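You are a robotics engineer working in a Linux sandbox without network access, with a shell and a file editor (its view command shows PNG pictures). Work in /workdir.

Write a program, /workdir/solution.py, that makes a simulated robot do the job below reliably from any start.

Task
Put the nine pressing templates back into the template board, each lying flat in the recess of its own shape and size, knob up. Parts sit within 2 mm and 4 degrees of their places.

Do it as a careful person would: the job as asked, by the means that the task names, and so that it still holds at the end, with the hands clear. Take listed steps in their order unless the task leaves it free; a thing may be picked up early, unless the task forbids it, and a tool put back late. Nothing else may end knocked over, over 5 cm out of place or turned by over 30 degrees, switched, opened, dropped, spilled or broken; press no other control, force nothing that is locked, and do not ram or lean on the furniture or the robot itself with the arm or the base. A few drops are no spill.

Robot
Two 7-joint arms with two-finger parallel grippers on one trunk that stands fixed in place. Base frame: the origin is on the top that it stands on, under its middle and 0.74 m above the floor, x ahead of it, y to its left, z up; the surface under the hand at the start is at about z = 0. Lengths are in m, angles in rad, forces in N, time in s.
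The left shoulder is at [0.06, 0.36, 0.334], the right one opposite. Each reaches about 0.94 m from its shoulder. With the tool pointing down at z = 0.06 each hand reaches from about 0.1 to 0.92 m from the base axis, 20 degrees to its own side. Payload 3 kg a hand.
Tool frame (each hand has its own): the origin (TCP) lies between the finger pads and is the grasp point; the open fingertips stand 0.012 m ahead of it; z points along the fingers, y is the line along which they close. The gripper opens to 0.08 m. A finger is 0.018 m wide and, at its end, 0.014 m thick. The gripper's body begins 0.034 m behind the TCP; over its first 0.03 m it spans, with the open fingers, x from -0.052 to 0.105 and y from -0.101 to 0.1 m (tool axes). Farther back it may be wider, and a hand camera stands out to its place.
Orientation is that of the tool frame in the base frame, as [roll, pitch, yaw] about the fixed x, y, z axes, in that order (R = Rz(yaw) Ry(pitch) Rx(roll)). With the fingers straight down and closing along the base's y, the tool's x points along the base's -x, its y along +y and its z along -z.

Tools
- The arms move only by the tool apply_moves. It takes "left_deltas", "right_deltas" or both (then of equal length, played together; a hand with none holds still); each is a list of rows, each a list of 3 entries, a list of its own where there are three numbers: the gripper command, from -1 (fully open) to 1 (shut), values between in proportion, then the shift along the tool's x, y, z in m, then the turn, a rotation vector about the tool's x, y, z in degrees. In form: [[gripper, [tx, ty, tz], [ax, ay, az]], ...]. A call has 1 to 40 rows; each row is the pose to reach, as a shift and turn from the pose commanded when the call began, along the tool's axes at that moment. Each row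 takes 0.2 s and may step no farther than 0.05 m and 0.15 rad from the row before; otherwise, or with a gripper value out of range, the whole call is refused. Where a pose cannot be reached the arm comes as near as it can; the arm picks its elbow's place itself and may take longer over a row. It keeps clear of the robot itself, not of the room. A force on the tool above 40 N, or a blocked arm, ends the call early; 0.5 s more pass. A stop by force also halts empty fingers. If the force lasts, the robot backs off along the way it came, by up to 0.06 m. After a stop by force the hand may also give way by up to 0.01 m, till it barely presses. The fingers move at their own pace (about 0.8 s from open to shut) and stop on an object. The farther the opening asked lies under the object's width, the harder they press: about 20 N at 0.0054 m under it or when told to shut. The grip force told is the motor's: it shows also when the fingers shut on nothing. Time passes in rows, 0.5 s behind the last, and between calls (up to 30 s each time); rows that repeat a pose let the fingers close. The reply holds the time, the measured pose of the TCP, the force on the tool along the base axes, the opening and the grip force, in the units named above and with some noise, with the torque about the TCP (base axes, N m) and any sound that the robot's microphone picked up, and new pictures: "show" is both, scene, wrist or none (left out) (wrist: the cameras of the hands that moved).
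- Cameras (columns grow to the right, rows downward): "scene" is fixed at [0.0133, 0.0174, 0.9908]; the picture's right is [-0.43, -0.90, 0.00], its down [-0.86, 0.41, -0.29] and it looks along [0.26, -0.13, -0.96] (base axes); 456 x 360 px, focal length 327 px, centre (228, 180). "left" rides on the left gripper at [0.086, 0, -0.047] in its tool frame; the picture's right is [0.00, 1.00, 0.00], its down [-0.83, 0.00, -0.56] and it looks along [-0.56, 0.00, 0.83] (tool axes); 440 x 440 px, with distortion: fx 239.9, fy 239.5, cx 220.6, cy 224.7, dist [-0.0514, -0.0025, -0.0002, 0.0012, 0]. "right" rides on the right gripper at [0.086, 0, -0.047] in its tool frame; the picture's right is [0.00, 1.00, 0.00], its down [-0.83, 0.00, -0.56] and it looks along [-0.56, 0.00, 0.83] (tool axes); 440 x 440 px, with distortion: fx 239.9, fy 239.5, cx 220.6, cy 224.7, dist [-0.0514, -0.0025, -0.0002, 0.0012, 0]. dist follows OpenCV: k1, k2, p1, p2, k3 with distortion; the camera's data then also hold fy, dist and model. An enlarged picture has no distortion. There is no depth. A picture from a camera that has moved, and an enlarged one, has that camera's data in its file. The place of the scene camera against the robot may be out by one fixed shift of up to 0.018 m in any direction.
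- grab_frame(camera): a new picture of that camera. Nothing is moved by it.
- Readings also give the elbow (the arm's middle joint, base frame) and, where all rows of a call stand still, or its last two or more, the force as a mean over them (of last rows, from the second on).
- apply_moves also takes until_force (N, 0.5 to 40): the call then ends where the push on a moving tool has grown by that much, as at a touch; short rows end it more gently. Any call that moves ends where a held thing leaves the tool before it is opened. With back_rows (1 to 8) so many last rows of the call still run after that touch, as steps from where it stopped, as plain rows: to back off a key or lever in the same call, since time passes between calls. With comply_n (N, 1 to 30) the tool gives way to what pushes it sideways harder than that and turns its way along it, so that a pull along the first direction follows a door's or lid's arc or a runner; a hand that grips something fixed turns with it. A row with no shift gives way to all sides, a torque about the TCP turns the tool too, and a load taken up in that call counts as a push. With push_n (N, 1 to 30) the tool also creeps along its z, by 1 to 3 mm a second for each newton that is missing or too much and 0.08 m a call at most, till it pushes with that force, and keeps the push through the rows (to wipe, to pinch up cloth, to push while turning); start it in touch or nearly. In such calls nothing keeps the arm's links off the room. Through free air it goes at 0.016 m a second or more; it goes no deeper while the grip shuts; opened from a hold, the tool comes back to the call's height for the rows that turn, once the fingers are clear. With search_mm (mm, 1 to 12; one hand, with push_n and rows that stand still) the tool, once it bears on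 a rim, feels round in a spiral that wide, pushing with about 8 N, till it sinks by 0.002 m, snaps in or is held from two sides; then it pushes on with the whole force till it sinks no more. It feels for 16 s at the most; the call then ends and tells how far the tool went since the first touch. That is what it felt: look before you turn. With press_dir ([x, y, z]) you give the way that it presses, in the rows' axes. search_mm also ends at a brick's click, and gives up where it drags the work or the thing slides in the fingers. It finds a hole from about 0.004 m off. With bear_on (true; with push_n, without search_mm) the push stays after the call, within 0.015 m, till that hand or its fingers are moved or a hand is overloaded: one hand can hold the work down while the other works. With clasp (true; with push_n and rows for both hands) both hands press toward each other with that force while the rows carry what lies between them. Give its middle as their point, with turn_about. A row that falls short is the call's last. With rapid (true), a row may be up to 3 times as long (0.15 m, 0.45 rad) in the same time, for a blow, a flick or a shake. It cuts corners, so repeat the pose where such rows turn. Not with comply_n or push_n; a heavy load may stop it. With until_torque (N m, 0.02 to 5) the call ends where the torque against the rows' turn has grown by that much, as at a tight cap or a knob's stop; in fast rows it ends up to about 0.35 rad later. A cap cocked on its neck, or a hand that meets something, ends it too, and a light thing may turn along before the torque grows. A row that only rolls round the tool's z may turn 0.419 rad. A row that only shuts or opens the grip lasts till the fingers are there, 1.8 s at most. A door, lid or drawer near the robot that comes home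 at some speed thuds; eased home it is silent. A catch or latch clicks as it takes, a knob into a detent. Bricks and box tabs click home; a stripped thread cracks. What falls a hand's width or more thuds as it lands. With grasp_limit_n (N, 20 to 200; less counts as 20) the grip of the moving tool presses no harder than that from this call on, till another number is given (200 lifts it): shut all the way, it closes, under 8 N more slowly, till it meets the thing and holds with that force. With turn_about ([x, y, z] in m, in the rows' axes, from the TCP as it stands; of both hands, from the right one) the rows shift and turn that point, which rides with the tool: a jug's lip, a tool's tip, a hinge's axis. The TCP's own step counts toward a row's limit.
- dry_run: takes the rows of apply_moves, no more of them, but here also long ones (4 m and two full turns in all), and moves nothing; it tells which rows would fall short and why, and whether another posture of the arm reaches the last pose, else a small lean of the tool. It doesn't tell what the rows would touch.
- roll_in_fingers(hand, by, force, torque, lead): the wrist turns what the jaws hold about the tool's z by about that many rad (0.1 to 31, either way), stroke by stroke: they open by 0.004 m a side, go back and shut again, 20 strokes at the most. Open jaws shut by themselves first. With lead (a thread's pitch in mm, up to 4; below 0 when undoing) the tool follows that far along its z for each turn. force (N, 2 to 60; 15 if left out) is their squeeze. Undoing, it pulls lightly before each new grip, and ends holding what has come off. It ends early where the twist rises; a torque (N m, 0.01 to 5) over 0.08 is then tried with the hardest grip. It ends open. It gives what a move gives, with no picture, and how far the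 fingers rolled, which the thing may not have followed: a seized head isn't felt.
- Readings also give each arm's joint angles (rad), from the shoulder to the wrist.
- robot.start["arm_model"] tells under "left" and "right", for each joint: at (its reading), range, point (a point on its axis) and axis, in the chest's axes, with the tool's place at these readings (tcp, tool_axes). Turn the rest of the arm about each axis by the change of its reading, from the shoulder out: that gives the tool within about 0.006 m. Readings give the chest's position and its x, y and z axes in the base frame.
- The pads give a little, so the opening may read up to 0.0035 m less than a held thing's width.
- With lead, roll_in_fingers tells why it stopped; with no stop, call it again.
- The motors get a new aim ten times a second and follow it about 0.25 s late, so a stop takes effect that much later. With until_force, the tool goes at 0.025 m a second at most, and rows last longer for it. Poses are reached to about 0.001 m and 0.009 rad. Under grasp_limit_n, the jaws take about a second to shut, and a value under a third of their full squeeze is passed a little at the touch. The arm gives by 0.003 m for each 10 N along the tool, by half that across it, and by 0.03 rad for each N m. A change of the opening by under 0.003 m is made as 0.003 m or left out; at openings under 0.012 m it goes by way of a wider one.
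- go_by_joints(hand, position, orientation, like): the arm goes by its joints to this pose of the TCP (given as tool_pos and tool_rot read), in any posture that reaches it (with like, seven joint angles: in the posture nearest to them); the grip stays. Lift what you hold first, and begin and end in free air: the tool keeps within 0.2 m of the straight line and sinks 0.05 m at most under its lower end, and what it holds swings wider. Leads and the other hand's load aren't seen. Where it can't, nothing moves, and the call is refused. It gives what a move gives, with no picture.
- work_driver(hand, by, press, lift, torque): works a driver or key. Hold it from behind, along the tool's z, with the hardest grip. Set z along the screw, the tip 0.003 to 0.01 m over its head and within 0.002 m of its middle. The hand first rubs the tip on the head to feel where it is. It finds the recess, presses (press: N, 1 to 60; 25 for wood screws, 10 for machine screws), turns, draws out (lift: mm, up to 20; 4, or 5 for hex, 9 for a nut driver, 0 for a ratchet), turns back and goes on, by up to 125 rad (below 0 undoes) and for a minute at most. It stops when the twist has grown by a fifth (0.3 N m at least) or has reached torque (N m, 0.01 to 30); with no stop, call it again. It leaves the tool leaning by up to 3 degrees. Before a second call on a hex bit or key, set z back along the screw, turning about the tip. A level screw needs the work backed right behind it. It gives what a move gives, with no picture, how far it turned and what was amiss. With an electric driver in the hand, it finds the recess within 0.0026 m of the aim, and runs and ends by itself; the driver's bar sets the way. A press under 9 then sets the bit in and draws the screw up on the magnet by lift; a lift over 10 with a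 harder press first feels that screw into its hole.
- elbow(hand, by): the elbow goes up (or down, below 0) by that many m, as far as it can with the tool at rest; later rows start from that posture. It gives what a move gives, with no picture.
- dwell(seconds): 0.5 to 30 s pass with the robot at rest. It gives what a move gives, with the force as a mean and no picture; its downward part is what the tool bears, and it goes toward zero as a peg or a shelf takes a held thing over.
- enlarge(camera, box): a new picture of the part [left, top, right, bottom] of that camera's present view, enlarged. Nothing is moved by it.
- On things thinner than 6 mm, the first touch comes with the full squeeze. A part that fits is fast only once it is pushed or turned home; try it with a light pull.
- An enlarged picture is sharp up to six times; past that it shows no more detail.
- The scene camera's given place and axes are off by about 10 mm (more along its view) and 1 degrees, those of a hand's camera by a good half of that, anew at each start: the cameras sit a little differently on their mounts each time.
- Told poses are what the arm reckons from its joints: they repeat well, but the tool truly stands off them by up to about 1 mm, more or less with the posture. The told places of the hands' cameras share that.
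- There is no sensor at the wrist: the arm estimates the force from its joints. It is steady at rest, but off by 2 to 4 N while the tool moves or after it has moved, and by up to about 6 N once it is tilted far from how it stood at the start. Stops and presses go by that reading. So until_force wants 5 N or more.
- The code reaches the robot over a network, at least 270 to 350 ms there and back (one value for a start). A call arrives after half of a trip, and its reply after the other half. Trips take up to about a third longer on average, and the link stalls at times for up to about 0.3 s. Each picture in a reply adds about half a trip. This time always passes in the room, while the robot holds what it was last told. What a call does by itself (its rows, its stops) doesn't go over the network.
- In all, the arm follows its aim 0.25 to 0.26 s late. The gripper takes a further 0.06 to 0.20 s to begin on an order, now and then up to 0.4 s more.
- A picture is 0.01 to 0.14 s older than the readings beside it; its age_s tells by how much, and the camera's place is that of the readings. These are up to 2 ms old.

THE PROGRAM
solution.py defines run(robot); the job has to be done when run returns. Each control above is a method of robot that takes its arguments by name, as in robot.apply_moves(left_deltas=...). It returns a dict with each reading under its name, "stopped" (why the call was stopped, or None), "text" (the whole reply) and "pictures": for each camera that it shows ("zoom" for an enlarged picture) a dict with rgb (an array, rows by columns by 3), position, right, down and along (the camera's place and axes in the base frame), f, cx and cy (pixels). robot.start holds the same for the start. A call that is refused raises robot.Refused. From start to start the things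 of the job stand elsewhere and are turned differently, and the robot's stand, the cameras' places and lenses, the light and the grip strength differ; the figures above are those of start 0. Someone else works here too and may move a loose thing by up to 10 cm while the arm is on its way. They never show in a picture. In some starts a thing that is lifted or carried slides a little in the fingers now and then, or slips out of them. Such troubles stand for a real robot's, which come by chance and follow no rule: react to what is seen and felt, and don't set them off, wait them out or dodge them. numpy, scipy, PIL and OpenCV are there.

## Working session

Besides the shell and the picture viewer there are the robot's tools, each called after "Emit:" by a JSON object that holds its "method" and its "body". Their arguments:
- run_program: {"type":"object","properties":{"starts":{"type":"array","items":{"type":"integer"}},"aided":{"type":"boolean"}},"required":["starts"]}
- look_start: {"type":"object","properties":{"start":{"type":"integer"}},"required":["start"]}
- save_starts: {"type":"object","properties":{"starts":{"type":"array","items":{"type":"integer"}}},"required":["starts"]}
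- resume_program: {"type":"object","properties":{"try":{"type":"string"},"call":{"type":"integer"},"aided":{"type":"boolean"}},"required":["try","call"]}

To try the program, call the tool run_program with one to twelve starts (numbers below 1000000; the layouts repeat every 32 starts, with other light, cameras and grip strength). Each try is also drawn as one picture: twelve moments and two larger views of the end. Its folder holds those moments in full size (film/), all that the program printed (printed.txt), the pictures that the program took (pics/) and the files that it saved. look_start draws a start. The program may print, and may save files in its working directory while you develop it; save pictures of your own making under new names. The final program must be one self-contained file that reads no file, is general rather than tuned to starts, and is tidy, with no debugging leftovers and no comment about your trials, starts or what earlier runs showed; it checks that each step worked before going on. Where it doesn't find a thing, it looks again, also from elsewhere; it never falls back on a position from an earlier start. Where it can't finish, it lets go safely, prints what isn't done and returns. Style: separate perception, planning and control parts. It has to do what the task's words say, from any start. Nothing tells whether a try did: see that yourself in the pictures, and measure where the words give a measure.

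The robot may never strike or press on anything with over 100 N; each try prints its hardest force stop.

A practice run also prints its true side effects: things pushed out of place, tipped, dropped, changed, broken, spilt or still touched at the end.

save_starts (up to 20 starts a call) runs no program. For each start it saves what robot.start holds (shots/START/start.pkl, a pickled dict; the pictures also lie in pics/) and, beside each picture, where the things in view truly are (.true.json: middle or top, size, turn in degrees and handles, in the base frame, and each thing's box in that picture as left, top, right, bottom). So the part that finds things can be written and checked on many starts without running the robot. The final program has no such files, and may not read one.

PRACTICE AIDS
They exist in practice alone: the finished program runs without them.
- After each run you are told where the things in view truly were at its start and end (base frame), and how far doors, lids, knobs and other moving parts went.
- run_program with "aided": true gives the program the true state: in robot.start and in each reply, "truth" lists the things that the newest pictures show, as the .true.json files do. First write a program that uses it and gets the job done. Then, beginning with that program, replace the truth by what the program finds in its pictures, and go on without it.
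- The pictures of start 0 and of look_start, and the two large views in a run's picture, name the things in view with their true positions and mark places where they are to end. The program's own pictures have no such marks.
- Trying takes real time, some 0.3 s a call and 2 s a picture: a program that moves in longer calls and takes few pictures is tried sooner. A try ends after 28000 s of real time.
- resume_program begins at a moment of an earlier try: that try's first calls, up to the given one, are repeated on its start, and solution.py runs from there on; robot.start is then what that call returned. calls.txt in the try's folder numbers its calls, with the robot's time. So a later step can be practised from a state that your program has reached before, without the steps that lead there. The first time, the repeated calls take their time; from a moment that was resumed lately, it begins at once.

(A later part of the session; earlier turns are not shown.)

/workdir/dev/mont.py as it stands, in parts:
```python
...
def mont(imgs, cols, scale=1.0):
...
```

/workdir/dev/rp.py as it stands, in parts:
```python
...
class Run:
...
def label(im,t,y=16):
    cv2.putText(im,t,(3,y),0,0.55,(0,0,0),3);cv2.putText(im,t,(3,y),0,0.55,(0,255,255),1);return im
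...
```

```bash
cd /workdir && cat dev/harness.py dev/rp.py dev/lib.py dev/build.sh dev/layouts.py dev/t8.py; ls runs
```

```text
# ===== development harness (not part of the final program) =====
import pickle, time, traceback
np.set_printoptions(precision=2, suppress=True, linewidth=200)
LOG, EVENTS, STATE = [], [], {'truth': {}, 'pic': -1}
def desc(T): return f'{(T[:3,3]*1000).round(1)} y{np.degrees(yaw_of(T)):.1f} t{np.degrees(tilt_of(T)):.1f}'
def sdesc(T):
    s = to_step(T); return f'{(s[:3]*1000).round(1)} {np.degrees(s[3:]).round(1)}'
_notes = open('notes.txt', 'w')
def note(*a): print(f"[{STATE.get('t',0):.0f}s c{len(LOG)} p{STATE['pic']}]", *a, file=_notes, flush=True)
_print = print
def print(*a, **k):
    _print(*a, **k)
    if 'file' not in k: note('##', *a)
class Logged:
    def __init__(s, robot):
        s._r, s.start, s.Refused = robot, robot.start, robot.Refused
    def __getattr__(s, name):
        def f(**k):
            try: r = getattr(s._r, name)(**k)
            except s._r.Refused as e:
                LOG.append((name, k, str(e))); note('REFUSED', name, e); raise
            LOG.append((name, k, {a: b for a, b in r.items() if a != 'pictures'}))
            STATE['t'] = r.get('time_s', STATE.get('t', 0))
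            if r.get('pictures'): STATE['pic'] += 1
            for t in r.get('truth') or []: STATE['truth'][t['name']] = t
            if name == 'dry_run' and 'every row is in' not in r['text']: note('DRY', r['text'][:300])
            if r.get('stopped'): note('stopped', name, r['stopped'])
            if name == 'go_by_joints':
                d = np.array(r[k['hand'] + '_joint angles']) - k['like']
                if abs(d).max() > 0.2: note('posture off', np.array(k['like']), d)
            return r
        return f
PICS = []
_vinit = View.__init__
def _view_init(s, picture, *a):
    _vinit(s, picture, *a); s.id = len(PICS); PICS.append(({k: v for k, v in picture.items() if k != 'rgb'}, cv2.imencode('.png', np.asarray(picture['rgb']))[1], a))
View.__init__ = _view_init
def freeze(x):
    if isinstance(x, View): return ('view', x.id, x.pose.copy(), x.grey.copy(), np.packbits(x.hidden))
    if isinstance(x, Template): return ('template', x.name)
    if isinstance(x, Fit): return ('fit', x.pose, x.support, x.count, x.information)
    if isinstance(x, Grid): return ('grid', x.corner, x.cell, x.shape)
    if isinstance(x, (list, tuple, set)): return [freeze(v) for v in x]
    if isinstance(x, dict): return [(freeze(k), freeze(v)) for k, v in x.items()]
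    return x.copy() if isinstance(x, np.ndarray) else x
def truth_of(name):
    t = STATE['truth'].get(name + ' template')
    return '' if t is None else f"TRUE {np.array(t['centre'])*1000} y{t['yaw']} t{t.get('tilt')}"
def spy(name, tell, owner=None):
    f = getattr(owner, name) if owner else globals()[name]
    def g(*a, **k):
        t0 = time.time(); before = freeze(a[1:] if owner else a)
        r = f(*a, **k)
        if not owner and name in ('fit_grip', 'is_seated', 'refit_template', 'calibrate_mount'): EVENTS.append((name, before, freeze(r), dict(STATE['truth'])))
        text = tell(r, *a)
        if text: note(name, text, f'({time.time()-t0:.1f}s)')
        return r
    setattr(owner, name, g) if owner else globals().__setitem__(name, g)
def _seated(r, t, views, board):
    seat = board @ t.seat; f = fit_pose(TemplateModel(t, sunk=True), views, seat, SEAT_LEEWAY, CLOSE_SEARCH)
    return f'{t.name} {r} sup {f.support:.2f} n{f.count} {sdesc(inverse(seat) @ f.pose)} {truth_of(t.name)}'
def _board(r, job, hand, view, extra=()):
    EVENTS.append(('sight_board', freeze([view, job.seated, list(job.loose.items()) + list(extra)]), r, dict(STATE['truth'])))
    f = fit_pose(job.board_model(extra), [view], r, FLAT, CLOSE_SEARCH[-1:])
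    return f'{desc(r)} sup {f.support:.2f} n{f.count}'
spy('fit_grip', lambda r, t, v, g: f'{t.name} sup {r.support:.2f} n{r.count} change {sdesc(inverse(g) @ inverse(v.tool) @ r.pose)} w{v.opening}')
spy('is_seated', _seated)
spy('refit_template', lambda r, t, v, g: f'{t.name} ' + ('None' if r is None else f'sup {r.support:.2f} n{r.count} {desc(r.pose)} {truth_of(t.name)}'))
spy('calibrate_mount', lambda r, s: f'{sdesc(r[0])} board {desc(r[1])} {[(round(f.support, 2), f.count) for _, f in s]}')
spy('search', lambda r, job, t, *a: f'{t.name} {desc(job.loose[t]) if r else None}', Job)
spy('plan', lambda r, job, t, spots: (spots or r.hand is None) and f'{t.name} {r.cost:.1f} {r.hand} lean {0 if r.hand is None else np.pi - tilt_of(r.grasp):.2f} spot {None if r.spot is None else desc(r.spot)}', Job)
spy('sight_board', _board, Job)
spy('lower', lambda r, job, st, pose, ab: f'height {r*1000:.1f} off {sdesc(inverse(pose) @ job.arms.tool(job.load.hand) @ job.load.grip)} F{job.arms.readings[job.load.hand + "_force"]} q{job.arms.joints(job.load.hand)}', Job)
def _heights(r, job):
    EVENTS.append(('survey', freeze([job.loose, job.room.board, job.bare, job.table_grid, job.cameras.mounts, job.cameras.greys]), None, dict(STATE['truth'])))
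spy('survey', _heights, Job)
spy('map_heights', lambda r, *a: EVENTS.append(('heights', None, r, None)))
_run = run
def run(robot):
    try:
        _run(Logged(robot))
    except Exception:
        traceback.print_exc(); note(traceback.format_exc()); raise
    finally:
        pickle.dump(dict(log=LOG, events=EVENTS, pics=PICS, start={k: v for k, v in robot.start.items() if k != 'pictures'}), open('log.pkl', 'wb'))
from lib import *
TN={t.name:t for t in TEMPLATES}
class Run:
    def __init__(s,n):
        s.dir=glob.glob(f'/workdir/runs/{int(n):03d}_*')[0];d=pickle.load(open(s.dir+'/log.pkl','rb'));s.log,s.events,s.pics,s.start=d['log'],d['events'],d['pics'],d['start']
    def view(s,i):
        p,png,a=s.pics[i];v=View(dict(p,rgb=cv2.imdecode(png,1)),*a);v.id=i;return v
    def thaw(s,x):
        if isinstance(x,tuple) and x and isinstance(x[0],str):
            if x[0]=='view':
                v=s.view(x[1]);v.pose,v.grey=x[2],x[3];v.hidden=np.unpackbits(x[4])[:v.hidden.size].reshape(v.hidden.shape);return v
            if x[0]=='template': return TN[x[1]]
            if x[0]=='fit': return Fit(*x[1:])
            if x[0]=='grid': return Grid(*x[1:])
        if isinstance(x,(list,tuple)): return [s.thaw(v) for v in x]
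        return x
    def ev(s,name): return [(s.thaw(a),s.thaw(r),T) for n,a,r,T in s.events if n==name]
def sdesc(T):
    s=to_step(T); return f'{(s[:3]*1000).round(1)} {np.degrees(s[3:]).round(1)}'
def label(im,t,y=16):
    cv2.putText(im,t,(3,y),0,0.55,(0,0,0),3);cv2.putText(im,t,(3,y),0,0.55,(0,255,255),1);return im
def crop(im,v,pt,half,scale=2,size=400):
    c=v.project(pt)*scale;r=half*v.pixels_per_metre(pt)*scale;k=size/2/r
    return cv2.warpAffine(im,np.array([[k,0,size/2-k*c[0]],[0,k,size/2-k*c[1]]]),(size,size),flags=cv2.INTER_AREA)
def hmap(H,T=None,k=5):
    im=cv2.applyColorMap(np.clip(H/0.28*255,0,255).astype(np.uint8),cv2.COLORMAP_TURBO);im[H==0]=200
    im=cv2.resize(im,None,fx=k,fy=k,interpolation=cv2.INTER_NEAREST)
    for n,t in (T or {}).items():
        c=np.array([[1,1],[1,-1],[-1,-1],[-1,1]])*np.array(t['size'][:2])/2@rot_z(np.radians(t['yaw']))[:2,:2].T+t['centre'][:2]
        cv2.polylines(im,[((ROOM_GRID.index(c)[:,::-1]+.5)*k).astype(int)],True,(0,0,0))
    return np.ascontiguousarray(im[::-1,::-1])[k*15:-k*15,k*15:-k*5]
import glob,pickle,sys,cv2,numpy as np
sys.path.insert(0,'/workdir/dev')
from mont import mont
for _f in sorted(glob.glob('/workdir/parts/*.py')):
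    exec(compile(open(_f).read(),_f,'exec'))
np.set_printoptions(precision=2,suppress=True,linewidth=200)
def draw(view,model,pose,reach=0.001,scale=2,im=None):
    if im is None:
        im=np.clip(view.rgb[...,::-1],0,255).astype(np.uint8).copy(); im[view.hidden>0]//=2
        im=cv2.resize(im,None,fx=scale,fy=scale,interpolation=cv2.INTER_CUBIC)
    P,A,E=measure_outline(model,view,pose,reach)
    if len(P):
      U=view.project(moved(pose,P))
      for u,e in zip(U,E):
        ok=np.linalg.norm(u-e)<max(1,0.0005*view.pixels_per_metre(pose[:3,3]))
        cv2.circle(im,tuple(((u+.5)*scale-.5).round().astype(int)),1,(0,255,0) if ok else (0,0,255),-1)
    return im
def desc(T): return f'{(T[:3,3]*1000).round(2)} yaw {np.degrees(yaw_of(T)):.2f} tilt {np.degrees(tilt_of(T)):.2f}'
#!/bin/sh
cd /workdir; cat parts/*.py > solution.py
[ "$1" = final ] || cat dev/harness.py >> solution.py
python3 -c "import ast;ast.parse(open('solution.py').read())" && wc -l solution.py
import json,numpy as np,cv2,sys
sys.path.insert(0,'dev')
from mont import mont
COL={'cuff':(40,40,40),'placket':(30,120,240),'flap':(170,60,120),'red':(40,40,210),'round':(150,150,20),'green':(50,160,50),'small':(30,200,220),'medium':(200,90,30),'large':(180,130,240)}
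def things(i):
    seen={}
    for c in ['scene','left','right']:
        for t in json.load(open(f'shots/{i}/pics/000_{c}.true.json'))['things']: seen.setdefault(t['name'],t)
    return seen
if __name__=='__main__':
  ims=[]
  S=330
  for i in range(32):
    im=np.full((300,440,3),255,np.uint8)
    P=lambda x,y:(int((0.48-y)*S),int((0.78-x)*S))
    for y in(0.36,-0.36): cv2.circle(im,P(0.06,y),int(0.08*S),(150,150,150),-1)
    cv2.circle(im,P(0,0),4,(0,0,0),-1)
    for n,t in things(i).items():
        a=np.radians(t['yaw']);R=np.array([[np.cos(a),-np.sin(a)],[np.sin(a),np.cos(a)]])
        c=np.array([[1,1],[1,-1],[-1,-1],[-1,1]])*np.array(t['size'][:2])/2@R.T+t['centre'][:2]
        pts=np.array([P(*q) for q in c])
        if n.endswith('template'): cv2.fillPoly(im,[pts],COL[n.split()[0]])
        else: cv2.polylines(im,[pts],True,(0,0,255) if t['foot_top_z'][1]>0.04 else (0,0,0))
    cv2.putText(im,str(i),(5,25),0,0.8,(0,0,0),2); cv2.rectangle(im,(0,0),(439,299),(0,0,0))
    ims.append(im)
  cv2.imwrite('view/a.png',mont(ims[:16],4));cv2.imwrite('view/b.png',mont(ims[16:],4))
from lib import *
from layouts import things
import time
def truth_room(i):
    T=things(i);P=ROOM_GRID.points();H=np.zeros(ROOM_GRID.shape)
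    for n,t in T.items():
        if n.endswith(' template') or n=='template board': continue
        loc=(P-t['centre'][:2])@rot_z(np.radians(t['yaw']))[:2,:2];s=np.array(t['size'])
        ins=(np.abs(loc)<s[:2]/2+0.005).all(-1);top=t['foot_top_z'][1]
        h=np.clip((loc[...,1]+s[1]/2+0.005)*1.43,0,top) if 'leaflet' in n else top
        H=np.maximum(H,ins*h)
    H[P[...,0]>0.78]=0.5
    r=Room();r.set_heights(H);b=T['template board'];r.board=flat_pose(*b['centre'][:2],0.019,np.radians(b['yaw']))
    s=pickle.load(open(f'shots/{i}/start.pkl','rb'));r.joints={h:np.array(s[h+'_joint angles']) for h in HANDS}
    r.resting=dict(r.joints)
    for h in HANDS: r.resting[h]=r.joints[h]=parking_stance(r,h).joints
    poses={t:flat_pose(*T[t.name+' template']['centre'][:2],0,np.radians(T[t.name+' template']['yaw'])) for t in TEMPLATES if t.name+' template' in T}
    return r,poses
if __name__=='__main__':
  for i in map(int,sys.argv[1:]):
    r,poses=truth_room(i);print('start',i,desc(r.board),r.joints if i==0 else '')
    for t,p in poses.items():
        t0=time.time();r.knobs=np.array([moved(q,(0,0,0.016)) for u,q in poses.items() if u is not t])
        spots=[flat_pose(*q[:2,3],0,0) for u,q in poses.items() if u is not t]
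        keep=r.knobs;tr=plan_transfer(r,p,r.board@t.seat,[]);t1=time.time()
        if tr.hand is None:
            r.knobs=keep[:0];tr=plan_transfer(r,p,r.board@t.seat,spots)
        if tr.hand is None: print('  ',t.name,'NONE',p[:2,3]);continue
        a=stance_above(r,tr.hand,p@tr.grasp);b=stance_above(r,tr.hand,(r.board@t.seat if tr.spot is None else tr.spot)@tr.grasp)
        home=r.joints[tr.hand];r1=plan_route(r,tr.hand,a.joints);r.joints[tr.hand]=a.joints;r2=plan_route(r,tr.hand,b.joints,load_spheres(t,inverse(tr.grasp)));r.joints[tr.hand]=home
        print('  ',t.name[:8].ljust(8),p[:2,3],f'{tr.cost:.1f}',tr.hand,'lean',round(np.pi-tilt_of(tr.grasp),2),'SPOT' if tr.spot is not None else '',a.joints,r.gaps(tr.hand,a.joints[None])[0]*100,r1 and len(r1),r2 and len(r2),f'{t1-t0:.1f} {time.time()-t1:.1f}')
002_start1
004_start0
005_start0
006_start0
007_start0
008_start0
009_start0
010_start0
011_start0
012_start0
```

```bash
cd /workdir && cat runs/012_start0/notes.txt | cut -c1-220; cat dev/mont.py
```

```text
[78s c60 p18] calibrate_mount [ 1.7  0.4 -4.6] [-0.3  0.5 -0.1] board [ 399.3 -115.6   18.9] y-90.0 t0.0 [(0.84, 704), (0.86, 716), (0.95, 732), (0.96, 711), (0.67, 538), (0.82, 547)] (0.4s)
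[100s c69 p21] calibrate_mount [ 2.4  0.4 -5.3] [-0.3  0.5 -0.1] board [ 399.6 -115.2   19.3] y-89.9 t0.0 [(0.89, 741), (0.73, 603), (0.78, 641), (0.84, 704), (0.96, 771), (0.74, 606)] (0.6s)
[100s c69 p21] search small pocket [ 165.5 -143.7    0.5] y-160.4 t0.4 (0.7s)
[100s c69 p21] search medium pocket [556.   98.5   0.7] y-54.5 t0.3 (0.5s)
[100s c69 p21] search large pocket [ 380.  -402.2    1.5] y160.0 t0.1 (0.5s)
[100s c69 p21] search red collar [ 256.6 -390.     1.1] y42.8 t0.3 (0.5s)
[100s c69 p21] search round pocket [102.   39.    0.8] y98.5 t0.5 (0.3s)
[100s c69 p21] search green collar [195.3 103.    0.7] y107.7 t0.4 (0.4s)
[100s c69 p21] search cuff [325.3 -27.6  18.1] y-89.9 t0.5 (3.6s)
[100s c69 p21] search placket [ 244.2 -125.9   -1.1] y81.7 t0.3 (2.3s)
[100s c69 p21] search flap [205.6  -7.3   0.3] y-29.8 t0.3 (0.4s)
[100s c69 p21] plan round pocket inf None lean 0.00 spot None (0.0s)
[100s c69 p21] plan cuff 0.3 right lean 0.00 spot None (0.5s)
[130s c73 p22] sight_board [ 401.  -114.8   18.7] y-89.9 t0.2 sup 0.93 n127 (0.0s)
[130s c73 p22] is_seated cuff False sup 0.93 n107 [ 0.7 -1.6 -1. ] [-0.8  0.2  0.2] TRUE [ 354. -315.   12.] y-165.0 t0 (0.0s)
[130s c73 p22] refit_template cuff None (0.0s)
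[132s c75 p23] search cuff None (4.6s)
[132s c75 p23] ## cuff: it isn't seen where it was
[141s c78 p24] search cuff [ 353.5 -315.9    1.4] y-164.7 t0.1 (3.6s)
[141s c78 p24] plan cuff inf None lean 0.00 spot None (0.0s)
[141s c78 p24] ## cuff: no way to take it was found
[141s c78 p24] plan cuff inf None lean 0.00 spot None (0.0s)
[141s c78 p24] ## cuff: no way to take it was found
[141s c78 p24] plan cuff inf None lean 0.00 spot None (0.0s)
[141s c78 p24] ## cuff: no way to take it was found
[141s c78 p24] plan cuff inf None lean 0.00 spot None (0.1s)
[141s c78 p24] ## cuff: no way to take it was found
[141s c78 p24] plan cuff inf None lean 0.00 spot None (0.0s)
[141s c78 p24] ## cuff: no way to take it was found
[141s c78 p24] plan cuff inf None lean 0.00 spot None (0.0s)
[141s c78 p24] ## cuff: no way to take it was found
[141s c78 p24] plan green collar 0.8 right lean 0.00 spot None (0.7s)
[149s c81 p25] refit_template green collar sup 0.93 n101 [195.6 104.7   0.3] y108.1 t0.0 TRUE [197. 103.  12.] y108.0 t0 (0.0s)
[163s c91 p26] fit_grip green collar sup 1.00 n83 change [ 1.2 -0.4 -0.1] [-0.2  0.1 -0.1] w0.0145 (0.0s)
[172s c95 p27] fit_grip green collar sup 0.90 n74 change [-0.4 -4.2 -0.3] [ 4.6 -0.2 -0.2] w0.0145 (0.1s)
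[172s c95 p27] sight_board [ 399.  -114.7   19.4] y-90.0 t0.1 sup 0.84 n195 (0.0s)
[178s c99 p27] stopped apply_moves stopped in row 6 (right hand): the force on the tool changed by as much as was asked; the commanded pose now lies on the row's line, as far along as the tool got
[178s c99 p27] lower height 4.2 off [-0.4 -0.3  4.2] [-0.1  0.4 -0.1] F[-0.4, 0.4, 1.8] q[ 0.28  0.26  0.13  2.72 -0.    0.23 -3.09] (6.7s)
[178s c99 p27] ## green collar: it stayed 4.2 mm above its seat
[183s c103 p28] fit_grip green collar sup 0.95 n77 change [-0.5 -0.1 -0.7] [ 3.6 -1.9  0.7] w0.0145 (0.1s)
[183s c103 p28] sight_board [ 399.  -114.6   19.1] y-90.1 t0.1 sup 0.87 n204 (0.0s)
[190s c108 p28] stopped apply_moves stopped in row 6 (right hand): the force on the tool changed by as much as was asked; the commanded pose now lies on the row's line, as far along as the tool got
[190s c108 p28] lower height 4.0 off [-0.1  0.   4. ] [-0.  -0.4 -0.1] F[0.2, 1.2, 1.4] q[ 0.21  0.27  0.19  2.68  0.09  0.31 -3.17] (8.1s)
[207s c109 p28] ## green collar: it stayed 2.4 mm above its seat
[212s c113 p29] fit_grip green collar sup 0.84 n69 change [ 0.9 -0.1  1.5] [ 3.  -2.1  4.5] w0.0145 (0.1s)
[212s c113 p29] sight_board [ 398.8 -114.6   19.4] y-90.0 t0.1 sup 0.87 n221 (0.0s)
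[220s c119 p29] stopped apply_moves stopped in row 5 (right hand): the force on the tool changed by as much as was asked; the commanded pose now lies on the row's line, as far along as the tool got
[220s c119 p29] lower height 6.2 off [0.6 0.5 6.2] [ 0.2 -0.5 -0.2] F[-1.2, 0.9, 2.0] q[ 0.12  0.28  0.26  2.66  0.18  0.36 -3.2 ] (10.3s)
[243s c124 p30] sight_board [ 399.  -114.6   19.7] y-89.9 t0.1 sup 0.96 n191 (0.0s)
[243s c124 p30] is_seated green collar True sup 1.00 n109 [0.8 0.3 0.4] [ 0.3  0.  -0. ] TRUE [ 400. -203.   26.] y-90.0 t0 (0.0s)
[243s c124 p30] ## green collar: in its recess
[243s c124 p30] plan flap 2.1 right lean 0.00 spot None (2.1s)
[249s c127 p31] refit_template flap sup 0.94 n95 [205.1  -7.1   1.9] y-29.6 t0.0 TRUE [206.  -8.  12.] y-30.0 t0 (0.0s)
[262s c137 p32] fit_grip flap sup 1.00 n75 change [-0.6  0.3  0. ] [-0.1 -0.1 -0.1] w0.0149 (0.0s)
[269s c139 p32] stopped go_by_joints stopped (right hand): the held thing left the tool; the commanded pose is now the measured one
[269s c139 p32] posture off [-1.16  0.6   2.07  2.49 -1.14  1.4  -1.91] [ 0.44 -0.15 -0.37  0.14  0.19 -0.38 -0.14]
[269s c139 p32] ## flap: the move was stopped: stopped (right hand): the held thing left the tool; the commanded pose is now the measured one
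[269s c139 p32] ## flap: it has left the fingers
[275s c144 p33] search flap [301.3 -65.6  18.9] y-47.8 t0.0 (0.9s)
[275s c144 p33] plan flap 1.3 right lean 0.00 spot None (1.7s)
[283s c147 p34] refit_template flap sup 0.75 n76 [301.8 -64.7  20.5] y-47.9 t0.0 TRUE [301. -65.  31.] y-48.0 t0 (0.0s)
[292s c154 p35] fit_grip flap sup 0.77 n54 change [-0.   0.9  0.1] [0.1 0.  0.1] w0.0149 (0.1s)
[300s c158 p35] REFUSED go_by_joints it found no way there; nothing moved
[300s c158 p35] ## flap: go_by_joints was refused: it found no way there; nothing moved
[306s c161 p35] REFUSED go_by_joints it found no way there; nothing moved
[306s c161 p35] ## flap: go_by_joints was refused: it found no way there; nothing moved
[311s c164 p35] REFUSED go_by_joints it found no way there; nothing moved
[311s c164 p35] ## flap: go_by_joints was refused: it found no way there; nothing moved
[318s c168 p36] fit_grip flap sup 1.00 n71 change [-0.  -0.3  0. ] [ 0.1 -0.   0.1] w0.0149 (0.0s)
[318s c168 p36] sight_board [ 399.9 -114.8   19.6] y-89.9 t0.2 sup 0.81 n315 (0.0s)
[323s c171 p36] stopped apply_moves stopped in row 8 (right hand): the force on the tool changed by as much as was asked; the commanded pose now lies on the row's line, as far along as the tool got
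[323s c171 p36] lower height -0.0 off [-0.2 -0.1 -0. ] [-0.1 -0.3  0.1] F[0.3, 0.8, 2.7] q[ 0.02  0.23  0.28  2.88 -0.93  0.08  0.88] (6.7s)
[328s c175 p37] sight_board [ 401.  -115.    18.7] y-89.8 t0.1 sup 0.87 n89 (0.0s)
[328s c175 p37] is_seated flap True sup 1.00 n101 [-0.1 -1.4  1.2] [-0.6  0.3 -0.1] TRUE [ 325. -203.   26.] y-90.0 t0 (0.0s)
[328s c175 p37] ## flap: in its recess
[328s c175 p37] plan placket 2.5 left lean 0.00 spot None (2.4s)
[348s c185 p40] calibrate_mount [-5.   0.6  7.4] [ 0.2  0.3 -0.1] board [ 399.8 -114.9   19.1] y-90.0 t0.0 [(0.89, 604), (0.73, 475), (0.77, 514)] (0.2s)
[355s c189 p41] refit_template placket sup 0.99 n99 [ 245.4 -123.9   -0.6] y81.9 t0.0 TRUE [ 245. -125.   12.] y82.0 t0 (0.0s)
[367s c197 p42] fit_grip placket sup 1.00 n63 change [-0.5  1.   0.8] [-1.5  1.6 -0.7] w0.0145 (0.0s)
[374s c201 p43] fit_grip placket sup 1.00 n62 change [-0.  -1.1  0.1] [-0.  -0.  -0.1] w0.0145 (0.0s)
[374s c201 p43] sight_board [ 400.1 -115.1   19.7] y-90.1 t0.1 sup 0.88 n178 (0.0s)
[383s c207 p43] lower height -0.1 off [-0.2 -0.3 -0.1] [ 0.2 -0.   0.1] F[-0.9, -0.5, 3.0] q[ 0.84  0.54  0.19  2.23 -0.3   0.35 -0.98] (10.8s)
[388s c211 p44] sight_board [ 400.1 -115.2   19.4] y-90.0 t0.0 sup 1.00 n73 (0.0s)
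[388s c211 p44] is_seated placket False sup 0.87 n89 [-4.5  2.4  9.2] [-5.3  2.6 -1. ] TRUE [ 326. -115.   26.] y-89.0 t0 (0.0s)
[388s c211 p44] refit_template placket sup 0.81 n81 [ 328.  -112.7   21.9] y-88.6 t0.0 TRUE [ 326. -115.   26.] y-89.0 t0 (0.0s)
[388s c211 p44] plan placket 0.5 right lean 0.00 spot None (0.5s)
[402s c217 p45] refit_template placket sup 0.87 n88 [ 327.3 -112.5   22.8] y-89.0 t0.0 TRUE [ 326. -115.   26.] y-89.0 t0 (0.0s)
[414s c225 p46] fit_grip placket sup 0.99 n69 change [ 0.2  0.5 -3.3] [ 3.5 -1.8  0.9] w0.0142 (0.1s)
[417s c228 p47] fit_grip placket sup 0.99 n68 change [ 0.2 -0.2  0. ] [-0.   0.   0.1] w0.0142 (0.0s)
[417s c228 p47] sight_board [ 399.1 -114.8   19.9] y-89.9 t0.2 sup 0.81 n155 (0.0s)
[425s c234 p47] stopped apply_moves stopped in row 4 (right hand): the force on the tool changed by as much as was asked; the commanded pose now lies on the row's line, as far along as the tool got
[425s c234 p47] lower height 8.3 off [-0.4  0.2  8.3] [ 0.1  0.1 -0. ] F[-0.3, -0.3, 0.3] q[ 0.59  0.21  0.16  2.8   0.17  0.16 -3.42] (10.1s)
[425s c234 p47] ## placket: it stayed 8.3 mm above its seat
[429s c238 p48] fit_grip placket sup 0.94 n62 change [ 0.3 -0.7  0.4] [-0.3  0.1 -1.4] w0.0142 (0.0s)
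[429s c238 p48] sight_board [ 398.9 -115.    20. ] y-89.9 t0.2 sup 0.86 n166 (0.0s)
[437s c244 p48] stopped apply_moves stopped in row 4 (right hand): the force on the tool changed by as much as was asked; the commanded pose now lies on the row's line, as far along as the tool got
[437s c244 p48] lower height 8.5 off [ 0.5 -0.   8.5] [-0.  -0.2 -0.1] F[1.1, 1.0, 0.2] q[ 0.57  0.21  0.17  2.8   0.11  0.16 -3.4 ] (10.7s)
[453s c245 p48] stopped apply_moves stopped in row 3 (right hand): it sank and bears again, or is held from two sides; the commanded pose is now the measured one
[453s c245 p48] ## placket: it stayed 1.6 mm above its seat
[456s c247 p48] posture off [ 0.14 -0.01  0.61  2.83  0.19  0.35 -3.45] [ 0.35  0.   -0.35 -0.   -0.02 -0.    0.01]
[458s c249 p49] fit_grip placket sup 1.00 n65 change [ 1.7 -0.4 -0.1] [ 0.1 -0.   2.1] w0.0149 (0.0s)
[458s c249 p49] sight_board [ 398.5 -116.6   19.9] y-89.5 t0.2 sup 0.80 n160 (0.0s)
[467s c255 p49] stopped apply_moves stopped in row 7 (right hand): the force on the tool changed by as much as was asked; the commanded pose now lies on the row's line, as far along as the tool got
[467s c255 p49] lower height 1.8 off [0.1 0.4 1.8] [-0.  0. -0.] F[1.1, 0.5, 1.4] q[ 0.51  0.24  0.21  2.79  0.07  0.14 -3.34] (11.8s)
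[472s c256 p49] stopped apply_moves stopped in row 3 (right hand): it sank and bears again, or is held from two sides; the commanded pose is now the measured one
[477s c260 p50] sight_board [ 398.7 -117.3   19.5] y-89.3 t0.1 sup 0.93 n69 (0.0s)
[477s c260 p50] is_seated placket False sup 0.98 n99 [-3.6  3.   8.4] [-7.8  1.4 -0.5] TRUE [ 326. -118.   26.] y-89.0 t0 (0.0s)
[477s c260 p50] refit_template placket sup 1.00 n100 [ 326.6 -115.9   21.7] y-89.1 t0.0 TRUE [ 326. -118.   26.] y-89.0 t0 (0.0s)
[477s c260 p50] plan placket 0.5 right lean 0.00 spot None (0.5s)
[480s c261 p50] posture off [ 0.67 -0.03  0.07  2.85  0.01  0.33 -2.77] [-0.23 -0.    0.23 -0.    0.02  0.   -0.02]
[481s c263 p51] sight_board [ 398.8 -117.1   19.3] y-89.4 t0.1 sup 1.00 n81 (0.0s)
[481s c263 p51] is_seated placket False sup 0.97 n101 [-1.6  2.7  6.5] [-9.5 -0.4  0.2] TRUE [ 326. -118.   26.] y-89.0 t0 (0.0s)
[481s c263 p51] refit_template placket sup 1.00 n102 [ 327.6 -116.4   22.2] y-89.2 t0.0 TRUE [ 326. -118.   26.] y-89.0 t0 (0.0s)
[491s c270 p52] fit_grip placket sup 1.00 n77 change [ 0.6 -3.8 -7. ] [-1.9 -1.2  0.6] w0.0142 (0.1s)
[493s c271 p52] posture off [ 0.61 -0.04  0.13  2.87 -0.    0.28 -2.75] [-0.2   0.    0.21 -0.    0.03  0.   -0.02]
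[494s c273 p53] fit_grip placket sup 0.91 n71 change [-0.2 -0.1 -0.1] [-0.   0.  -0.1] w0.0142 (0.1s)
[494s c273 p53] sight_board [ 398.6 -117.2   19.4] y-89.4 t0.1 sup 0.89 n169 (0.0s)
[503s c279 p53] stopped apply_moves stopped in row 8 (right hand): the force on the tool changed by as much as was asked; the commanded pose now lies on the row's line, as far along as the tool got
[503s c279 p53] lower height 0.4 off [-0.3  0.   0.4] [ 0.5 -0.1  0. ] F[0.4, 0.2, 2.3] q[ 0.57  0.23  0.07  2.81 -0.44  0.06 -2.42] (11.3s)
[508s c283 p54] sight_board [ 398.8 -117.2   19.4] y-89.4 t0.1 sup 1.00 n75 (0.0s)
[508s c283 p54] is_seated placket False sup 1.00 n103 [-1.4  3.1  7.4] [-9.4 -0.5  0.3] TRUE [ 326. -119.   26.] y-90.0 t0 (0.0s)
[508s c283 p54] refit_template placket sup 1.00 n102 [ 328.  -116.7   22.9] y-89.1 t0.0 TRUE [ 326. -119.   26.] y-90.0 t0 (0.1s)
[508s c283 p54] plan placket 0.5 right lean 0.00 spot None (0.6s)
[514s c286 p55] refit_template placket sup 0.87 n92 [ 326.6 -123.8   28.2] y-89.3 t5.8 TRUE [ 326. -119.   26.] y-90.0 t0 (0.0s)
[522s c292 p55] ## placket: the fingers didn't close on the knob
[526s c294 p55] plan placket 0.4 right lean 0.00 spot None (0.4s)
[529s c297 p56] refit_template placket None (0.0s)
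[531s c299 p57] search placket [ 326.9 -119.5   21.1] y-89.3 t0.2 (1.6s)
[531s c299 p57] refit_template placket None (0.0s)
[531s c299 p57] ## placket: it isn't seen where it was
[531s c299 p57] plan large pocket 3.0 right lean 0.00 spot None (1.4s)
[538s c300 p57] posture off [-0.01 -0.03 -0.12  2.96 -0.02  0.21  1.1 ] [-0.19 -0.    0.2   0.    0.03  0.   -0.02]
[540s c302 p58] refit_template large pocket sup 0.86 n115 [ 380.1 -401.5    1.8] y159.6 t0.0 TRUE [ 381. -401.   12.] y159.0 t0 (0.0s)
[553s c312 p59] fit_grip large pocket sup 0.99 n77 change [0.7 0.5 0.3] [ 0.2 -0.1 -0. ] w0.0149 (0.0s)
[558s c315 p60] fit_grip large pocket sup 0.91 n72 change [-0.6 -0.7 -0.3] [-0.   0.1 -0.1] w0.0149 (0.1s)
[558s c315 p60] sight_board [ 399.5 -116.7   19.6] y-89.3 t0.1 sup 0.87 n199 (0.0s)
[567s c321 p60] stopped apply_moves stopped in row 8 (right hand): the force on the tool changed by as much as was asked; the commanded pose now lies on the row's line, as far along as the tool got
[567s c321 p60] lower height 0.6 off [0.5 0.3 0.6] [0.3 0.3 0.2] F[0.4, 0.2, 2.3] q[ 0.16  0.37  0.15  2.55 -0.22  0.24 -0.21] (11.1s)
[572s c325 p61] sight_board [ 399.6 -116.9   19.2] y-89.3 t0.0 sup 0.95 n73 (0.0s)
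[572s c325 p61] is_seated large pocket True sup 1.00 n134 [0.6 0.1 0.8] [-0.2 -0.4 -0. ] TRUE [ 475. -205.   26.] y-89.0 t0 (0.0s)
[572s c325 p61] ## large pocket: in its recess
[572s c325 p61] plan medium pocket 4.5 right lean 0.00 spot None (1.4s)
[584s c330 p62] refit_template medium pocket sup 0.98 n104 [554.8  96.6  -0. ] y-53.9 t3.7 TRUE [556.  99.  12.] y-55.0 t0 (0.0s)
[596s c338 p62] stopped apply_moves stopped in row 7 (right hand): the held thing left the tool; the commanded pose is now the measured one
[598s c340 p63] ## medium pocket: the fingers are empty
[598s c340 p63] ## medium pocket: it has left the fingers
[604s c344 p64] search medium pocket [539.8 104.2   2.7] y-78.5 t0.0 (0.2s)
[604s c344 p64] plan medium pocket 1.8 right lean 0.00 spot None (1.0s)
[615s c348 p65] refit_template medium pocket sup 0.82 n96 [541.8 104.    0.3] y-78.5 t0.0 TRUE [541. 105.  12.] y-79.0 t0 (0.0s)
[628s c358 p66] fit_grip medium pocket sup 0.98 n62 change [ 0.5  1.7 -1.3] [ 2.8 -0.3  0.9] w0.0145 (0.1s)
[634s c362 p67] fit_grip medium pocket sup 0.90 n56 change [ 2.4  1.7 -2. ] [ 3.  -0.6  0.9] w0.0145 (0.1s)
< truncated lines 152-222 >
... 0.6 off [-0.2  0.2  0.6] [ 0.1 -0.1  0.1] F[-0.9, -0.8, 6.5] q[ 0.5   0.51  0.15  2.26 -0.21  0.39  1.34] (8.4s)
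[866s c528 p94] sight_board [ 399.7 -117.5   19.7] y-89.2 t0.1 sup 1.00 n67 (0.0s)
[866s c528 p94] is_seated small pocket False sup 0.79 n76 [-0.2 -0.9  1.6] [4.7 1.6 1.2] TRUE [474. -28.  26.] y-89.0 t0 (0.0s)
[866s c528 p94] refit_template small pocket sup 0.85 n75 [472.6 -28.2  16.7] y-89.1 t0.0 TRUE [474. -28.  26.] y-89.0 t0 (0.0s)
[866s c528 p94] plan small pocket 0.5 right lean 0.00 spot None (0.3s)
[870s c531 p95] sight_board [ 399.5 -117.6   19.6] y-89.2 t0.1 sup 1.00 n69 (0.0s)
[870s c531 p95] is_seated small pocket False sup 0.87 n85 [-0.3 -1.   1.9] [4.7 2.  1.4] TRUE [474. -28.  26.] y-89.0 t0 (0.0s)
[870s c531 p95] refit_template small pocket sup 0.88 n82 [474.3 -30.1  13.2] y-88.2 t3.5 TRUE [474. -28.  26.] y-89.0 t0 (0.0s)
[884s c541 p96] fit_grip small pocket sup 1.00 n45 change [-0.1 -1.8  1.7] [-3.8  0.6 -1.2] w0.0149 (0.0s)
[887s c544 p97] fit_grip small pocket sup 0.93 n43 change [ 0.1 -0.1  0. ] [-0.  -0.  -0.1] w0.0149 (0.0s)
[887s c544 p97] sight_board [ 399.5 -117.7   20. ] y-89.2 t0.1 sup 0.87 n158 (0.0s)
[892s c547 p97] lower height -1.0 off [-0.1  0.6 -1. ] [-0.  -0.1  0.1] F[0.8, 0.3, 2.7] q[ 0.55  0.51  0.1   2.29 -0.28  0.31  1.39] (4.4s)
[897s c551 p98] sight_board [ 399.6 -117.7   19.7] y-89.2 t0.1 sup 1.00 n71 (0.0s)
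[897s c551 p98] is_seated small pocket False sup 0.97 n76 [-1.1 -2.6  2.5] [1.7 2.6 0.9] TRUE [472. -28.  26.] y-89.0 t0 (0.0s)
[897s c551 p98] refit_template small pocket sup 0.88 n69 [469.6 -27.5  19.5] y-87.2 t7.8 TRUE [472. -28.  26.] y-89.0 t0 (0.0s)
[897s c551 p98] plan small pocket 0.5 right lean 0.00 spot None (0.2s)
[900s c554 p99] sight_board [ 399.7 -117.8   19.6] y-89.2 t0.1 sup 1.00 n67 (0.0s)
[900s c554 p99] is_seated small pocket False sup 0.88 n86 [-0.6 -1.3  1.2] [3.5 1.4 1.3] TRUE [472. -28.  26.] y-89.0 t0 (0.0s)
[900s c554 p99] refit_template small pocket sup 0.94 n88 [473.1 -28.9  14. ] y-88.8 t0.0 TRUE [472. -28.  26.] y-89.0 t0 (0.0s)
[914s c564 p100] fit_grip small pocket sup 0.95 n42 change [0.5 0.2 0.2] [-0.1  0.1 -1.3] w0.0149 (0.0s)
[917s c567 p101] fit_grip small pocket sup 0.95 n42 change [-0.   0.   0.1] [-0.1  0.1  0. ] w0.0149 (0.0s)
[917s c567 p101] sight_board [ 399.6 -117.6   19.9] y-89.3 t0.1 sup 0.88 n162 (0.0s)
[922s c570 p101] lower height -1.3 off [ 0.7  0.9 -1.3] [ 0.1 -0.2  0. ] F[1.1, 0.0, 2.2] q[ 0.5   0.51  0.15  2.26 -0.21  0.39  1.32] (4.5s)
[927s c574 p102] sight_board [ 399.5 -117.6   19.5] y-89.2 t0.1 sup 1.00 n68 (0.0s)
[927s c574 p102] is_seated small pocket False sup 0.97 n86 [-0.4 -1.8  1.6] [3.  1.7 1.7] TRUE [472. -28.  26.] y-89.0 t0 (0.0s)
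[927s c574 p102] refit_template small pocket sup 0.97 n86 [474.  -29.9  12.7] y-88.6 t0.0 TRUE [472. -28.  26.] y-89.0 t0 (0.0s)
[927s c574 p102] plan red collar 3.4 left lean 0.00 spot None (1.9s)
[942s c581 p103] refit_template red collar sup 1.00 n108 [ 256.7 -389.7    1.4] y42.7 t0.0 TRUE [ 258. -390.   12.] y43.0 t0 (0.0s)
[957s c591 p104] fit_grip red collar sup 0.79 n56 change [-0.5  0.4  0. ] [0.  0.  0.1] w0.0149 (0.1s)
[965s c595 p105] fit_grip red collar sup 0.99 n71 change [-0.1 -0.6 -0.2] [ 0. -0. -0.] w0.0149 (0.0s)
[965s c595 p105] sight_board [ 399.8 -116.8   19.2] y-89.3 t0.1 sup 0.87 n186 (0.0s)
[974s c601 p105] lower height 0.5 off [ 0.7 -0.2  0.5] [-0.1 -0.2  0.1] F[0.9, 0.5, 1.5] q[ 0.62  0.49  0.2   2.3  -0.25  0.38  1.22] (11.3s)
[979s c605 p106] sight_board [ 399.6 -116.9   19.2] y-89.5 t0.0 sup 0.99 n69 (0.0s)
[979s c605 p106] is_seated red collar True sup 1.00 n108 [0.4 0.3 0.3] [ 0.1 -0.2  0.1] TRUE [398. -31.  26.] y-89.0 t0 (0.0s)
[979s c605 p106] ## red collar: in its recess
[979s c605 p106] plan round pocket inf None lean 0.00 spot None (0.0s)
[979s c605 p106] ## round pocket: no way to take it was found
[979s c605 p106] plan round pocket inf None lean 0.00 spot None (0.0s)
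[979s c605 p106] ## round pocket: no way to take it was found
[979s c605 p106] plan round pocket inf None lean 0.00 spot None (0.0s)
[979s c605 p106] ## round pocket: no way to take it was found
[979s c605 p106] plan round pocket inf None lean 0.00 spot None (0.0s)
[979s c605 p106] ## round pocket: no way to take it was found
[979s c605 p106] plan round pocket inf None lean 0.00 spot None (0.0s)
[979s c605 p106] ## round pocket: no way to take it was found
[979s c605 p106] plan round pocket inf None lean 0.00 spot None (0.1s)
[979s c605 p106] ## round pocket: no way to take it was found
[979s c605 p106] plan round pocket inf None lean 0.00 spot None (0.1s)
[979s c605 p106] ## round pocket: no way to take it was found
[989s c611 p108] is_seated small pocket True sup 0.95 n165 [-0.4  0.4 -0.9] [0.3 2.1 0.9] TRUE [472. -28.  26.] y-89.0 t0 (0.0s)
[989s c611 p108] is_seated medium pocket False sup 0.47 n109 [ 0.2 -1.8  0.7] [-0.1  0.3  0.1] TRUE [ 475. -116.   26.] y-89.0 t0 (0.0s)
[989s c611 p108] ## medium pocket: not seen flat in its recess
[989s c611 p108] is_seated large pocket True sup 1.00 n240 [0.6 0.2 0.6] [-0.6  0.9  0.2] TRUE [ 475. -205.   26.] y-89.0 t0 (0.0s)
[989s c611 p108] is_seated red collar True sup 0.82 n199 [ 0.1  0.2 -0.9] [-0.9  1.4  0.2] TRUE [398. -31.  26.] y-89.0 t0 (0.0s)
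[989s c611 p108] is_seated round pocket False sup 0.00 n0 [0. 0. 0.] [0. 0. 0.] TRUE [102.  39.  12.] y98.0 t0 (0.0s)
[989s c611 p108] is_seated green collar True sup 0.85 n208 [0.5 0.1 0.1] [-1.4  1.9  0.2] TRUE [ 400. -204.   26.] y-89.0 t0 (0.0s)
[989s c611 p108] is_seated cuff False sup 0.57 n149 [-0.4  0.5 -1.8] [-1.2  0.1  0.1] TRUE [ 354. -315.   12.] y-165.0 t0 (0.0s)
[989s c611 p108] is_seated placket False sup 0.67 n155 [0.5 1.7 3.3] [-1.1  4.2 -0.1] TRUE [ 327. -119.   26.] y-89.0 t0 (0.0s)
[989s c611 p108] is_seated flap True sup 0.96 n213 [-0.4 -0.8 -1. ] [ 1.9 -1.7  0.3] TRUE [ 326. -205.   26.] y-89.0 t0 (0.0s)
[989s c611 p108] plan round pocket inf None lean 0.00 spot None (0.0s)
[989s c611 p108] plan cuff inf None lean 0.00 spot None (0.0s)
[989s c611 p108] plan medium pocket 0.3 right lean 0.00 spot None (0.3s)
[999s c616 p109] sight_board [ 400.  -117.2   19.4] y-89.2 t0.0 sup 1.00 n60 (0.0s)
[999s c616 p109] is_seated medium pocket True sup 0.89 n97 [0.1 0.6 1. ] [ 0.1 -0.2  0. ] TRUE [ 475. -116.   26.] y-89.0 t0 (0.0s)
[999s c616 p109] ## medium pocket: in its recess
[999s c616 p109] plan round pocket inf None lean 0.00 spot None (0.1s)
[999s c616 p109] ## round pocket: no way to take it was found
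[999s c616 p109] plan round pocket inf None lean 0.00 spot None (0.0s)
[999s c616 p109] ## round pocket: no way to take it was found
[999s c616 p109] plan round pocket inf None lean 0.00 spot None (0.0s)
[999s c616 p109] ## round pocket: no way to take it was found
[999s c616 p109] plan round pocket inf None lean 0.00 spot None (0.0s)
[999s c616 p109] ## round pocket: no way to take it was found
[999s c616 p109] plan round pocket inf None lean 0.00 spot None (0.0s)
[999s c616 p109] ## round pocket: no way to take it was found
[999s c616 p109] plan round pocket inf None lean 0.00 spot None (0.0s)
[999s c616 p109] ## round pocket: no way to take it was found
[999s c616 p109] plan round pocket inf None lean 0.00 spot None (0.0s)
[999s c616 p109] ## round pocket: no way to take it was found
[999s c616 p109] plan cuff inf None lean 0.00 spot None (0.1s)
[999s c616 p109] ## cuff: no way to take it was found
[999s c616 p109] plan cuff inf None lean 0.00 spot None (0.1s)
[999s c616 p109] ## cuff: no way to take it was found
[999s c616 p109] plan cuff inf None lean 0.00 spot None (0.1s)
[999s c616 p109] ## cuff: no way to take it was found
[999s c616 p109] plan cuff inf None lean 0.00 spot None (0.0s)
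[999s c616 p109] ## cuff: no way to take it was found
[999s c616 p109] plan cuff inf None lean 0.00 spot None (0.0s)
[999s c616 p109] ## cuff: no way to take it was found
[999s c616 p109] plan cuff inf None lean 0.00 spot None (0.0s)
[999s c616 p109] ## cuff: no way to take it was found
[999s c616 p109] plan cuff inf None lean 0.00 spot None (0.0s)
[999s c616 p109] ## cuff: no way to take it was found
[1004s c619 p110] search placket [ 318.8 -120.4    1.1] y-88.8 t0.2 (2.0s)
[1004s c619 p110] plan placket inf None lean 0.00 spot None (0.0s)
[1004s c619 p110] ## placket: no way to take it was found
[1004s c619 p110] plan placket inf None lean 0.00 spot None (0.0s)
[1004s c619 p110] ## placket: no way to take it was found
[1004s c619 p110] plan placket inf None lean 0.00 spot None (0.0s)
[1004s c619 p110] ## placket: no way to take it was found
[1004s c619 p110] plan placket inf None lean 0.00 spot None (0.0s)
[1004s c619 p110] ## placket: no way to take it was found
[1004s c619 p110] plan placket inf None lean 0.00 spot None (0.0s)
[1004s c619 p110] ## placket: no way to take it was found
[1004s c619 p110] plan placket inf None lean 0.00 spot None (0.0s)
[1004s c619 p110] ## placket: no way to take it was found
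[1004s c619 p110] plan placket inf None lean 0.00 spot None (0.0s)
[1004s c619 p110] ## placket: no way to take it was found
[1015s c625 p112] is_seated small pocket True sup 0.92 n148 [-0.2  0.3 -0.7] [0.1 2.2 1. ] TRUE [472. -28.  26.] y-89.0 t0 (0.0s)
[1015s c625 p112] is_seated medium pocket False sup 0.50 n117 [ 0.1 -1.6  0.4] [-0.4  0.1  0.2] TRUE [ 475. -116.   26.] y-89.0 t0 (0.0s)
[1015s c625 p112] ## medium pocket: not seen flat in its recess
[1015s c625 p112] is_seated large pocket True sup 1.00 n260 [0.5 0.3 0.6] [-0.6  0.8  0.2] TRUE [ 475. -205.   26.] y-89.0 t0 (0.0s)
[1015s c625 p112] is_seated red collar False sup 0.81 n178 [ 1.7 -0.3  1.1] [-0.5  0.4  0.6] TRUE [398. -31.  26.] y-89.0 t0 (0.0s)
[1015s c625 p112] ## red collar: not seen flat in its recess
[1015s c625 p112] is_seated round pocket False sup 0.00 n0 [0. 0. 0.] [0. 0. 0.] TRUE [102.  39.  12.] y98.0 t0 (0.0s)
[1015s c625 p112] is_seated green collar True sup 0.85 n204 [0.5 0.2 0.2] [-1.4  1.7  0.2] TRUE [ 400. -204.   26.] y-89.0 t0 (0.0s)
[1015s c625 p112] is_seated cuff True sup 0.63 n163 [ 0.2  0.7 -1.3] [-0.6 -0.1  0.2] TRUE [ 354. -315.   12.] y-165.0 t0 (0.0s)
[1015s c625 p112] is_seated placket False sup 0.84 n198 [1.6 1.7 6.4] [-1.9  2.7  0.2] TRUE [ 327. -119.   26.] y-89.0 t0 (0.0s)
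[1015s c625 p112] is_seated flap True sup 0.98 n216 [-0.3 -0.7 -0.8] [ 1.5 -1.6  0.2] TRUE [ 326. -205.   26.] y-89.0 t0 (0.0s)
[1015s c625 p112] plan round pocket inf None lean 0.00 spot None (0.0s)
[1015s c625 p112] plan placket inf None lean 0.00 spot None (0.0s)
[1015s c625 p112] plan medium pocket 0.3 right lean 0.00 spot None (0.3s)
[1021s c628 p113] sight_board [ 400.1 -117.1   19. ] y-89.2 t0.0 sup 1.00 n59 (0.0s)
[1021s c628 p113] is_seated medium pocket True sup 0.88 n97 [0.1 0.5 0.9] [ 0.1 -0.2  0. ] TRUE [ 475. -116.   26.] y-89.0 t0 (0.0s)
[1021s c628 p113] ## medium pocket: in its recess
[1021s c628 p113] plan red collar 0.3 right lean 0.00 spot None (0.5s)
[1026s c631 p114] sight_board [ 400.1 -116.6   19.2] y-89.4 t0.0 sup 1.00 n44 (0.0s)
[1026s c631 p114] is_seated red collar True sup 1.00 n112 [ 0.3 -0.7  0.5] [-0.3 -0.3  0.4] TRUE [398. -31.  26.] y-89.0 t0 (0.0s)
[1026s c631 p114] ## red collar: in its recess
[1026s c631 p114] plan round pocket inf None lean 0.00 spot None (0.0s)
[1026s c631 p114] ## round pocket: no way to take it was found
[1026s c631 p114] plan round pocket inf None lean 0.00 spot None (0.1s)
[1026s c631 p114] ## round pocket: no way to take it was found
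[1026s c631 p114] plan round pocket inf None lean 0.00 spot None (0.0s)
[1026s c631 p114] ## round pocket: no way to take it was found
[1026s c631 p114] plan round pocket inf None lean 0.00 spot None (0.1s)
[1026s c631 p114] ## round pocket: no way to take it was found
[1026s c631 p114] plan round pocket inf None lean 0.00 spot None (0.0s)
[1026s c631 p114] ## round pocket: no way to take it was found
[1026s c631 p114] plan round pocket inf None lean 0.00 spot None (0.0s)
[1026s c631 p114] ## round pocket: no way to take it was found
[1026s c631 p114] plan round pocket inf None lean 0.00 spot None (0.1s)
[1026s c631 p114] ## round pocket: no way to take it was found
[1026s c631 p114] plan placket inf None lean 0.00 spot None (0.1s)
[1026s c631 p114] ## placket: no way to take it was found
[1026s c631 p114] plan placket inf None lean 0.00 spot None (0.0s)
[1026s c631 p114] ## placket: no way to take it was found
[1026s c631 p114] plan placket inf None lean 0.00 spot None (0.1s)
[1026s c631 p114] ## placket: no way to take it was found
[1026s c631 p114] plan placket inf None lean 0.00 spot None (0.1s)
[1026s c631 p114] ## placket: no way to take it was found
[1026s c631 p114] plan placket inf None lean 0.00 spot None (0.0s)
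[1026s c631 p114] ## placket: no way to take it was found
[1026s c631 p114] plan placket inf None lean 0.00 spot None (0.0s)
[1026s c631 p114] ## placket: no way to take it was found
[1026s c631 p114] plan placket inf None lean 0.00 spot None (0.0s)
[1026s c631 p114] ## placket: no way to take it was found
[1035s c637 p116] is_seated small pocket True sup 0.93 n157 [-0.2  0.5 -0.7] [-0.5  2.1  0.9] TRUE [472. -28.  26.] y-89.0 t0 (0.0s)
[1035s c637 p116] is_seated medium pocket False sup 0.47 n110 [ 0.1 -1.6  0.6] [-0.3  0.4 -0.1] TRUE [ 475. -116.   26.] y-89.0 t0 (0.0s)
[1035s c637 p116] ## medium pocket: not seen flat in its recess
[1035s c637 p116] is_seated large pocket True sup 1.00 n259 [0.6 0.4 0.5] [-0.8  0.9  0.2] TRUE [ 475. -205.   26.] y-89.0 t0 (0.0s)
[1035s c637 p116] is_seated red collar True sup 0.82 n172 [ 0.3  0.5 -0.6] [-1.1  1.7  0.1] TRUE [398. -31.  26.] y-89.0 t0 (0.0s)
[1035s c637 p116] is_seated round pocket False sup 0.00 n0 [0. 0. 0.] [0. 0. 0.] TRUE [102.  39.  12.] y98.0 t0 (0.0s)
[1035s c637 p116] is_seated green collar True sup 0.85 n207 [ 0.3  0.4 -0.8] [-0.7 -1.9 -0.4] TRUE [ 400. -204.   26.] y-89.0 t0 (0.0s)
[1035s c637 p116] is_seated cuff True sup 0.60 n155 [ 0.1  1.  -1.2] [-0.  -0.2  0. ] TRUE [ 354. -315.   12.] y-165.0 t0 (0.0s)
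[1035s c637 p116] is_seated placket False sup 0.48 n114 [1.8 1.1 3.5] [-1.8  1.4 -0.2] TRUE [ 327. -119.   26.] y-89.0 t0 (0.0s)
[1035s c637 p116] is_seated flap True sup 0.93 n207 [-0.4 -0.5 -0.5] [ 1.6 -1.6  0.2] TRUE [ 326. -205.   26.] y-89.0 t0 (0.0s)
[1040s c639 p116] ## Not done: medium pocket, round pocket, placket
import sys, cv2, numpy as np
def mont(imgs, cols, scale=1.0):
    imgs=[cv2.resize(i,None,fx=scale,fy=scale,interpolation=cv2.INTER_CUBIC) for i in imgs]
    h=max(i.shape[0] for i in imgs); w=max(i.shape[1] for i in imgs)
    rows=(len(imgs)+cols-1)//cols
    out=np.zeros((rows*h,cols*w,3),np.uint8)
    for k,i in enumerate(imgs):
        if i.ndim==2: i=np.dstack([i]*3)
        out[k//cols*h:k//cols*h+i.shape[0],k%cols*w:k%cols*w+i.shape[1]]=i
    return out
if __name__=='__main__':
    out=sys.argv[1]; cols=int(sys.argv[2]); sc=float(sys.argv[3])
    cv2.imwrite(out,mont([cv2.imread(f) for f in sys.argv[4:]],cols,sc))
```

```bash
cd /workdir/dev && cat > v1.py <<'E'
from rp import *
r=Run(sys.argv[1])
ims=[]
for i in map(int,sys.argv[2:]):
    p,png,a=r.pics[i]; im=cv2.imdecode(png,1)[...,::-1].copy()
    ims.append(label(cv2.resize(im,(520,520),interpolation=cv2.INTER_CUBIC),f'{i} f{p["f"]:.0f} {im.shape[0]}'))
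cv2.imwrite('../view/a.png',mont(ims,3))
E
python3 v1.py 12 25 26 27 30 43 44
```

```text
(no output)
```

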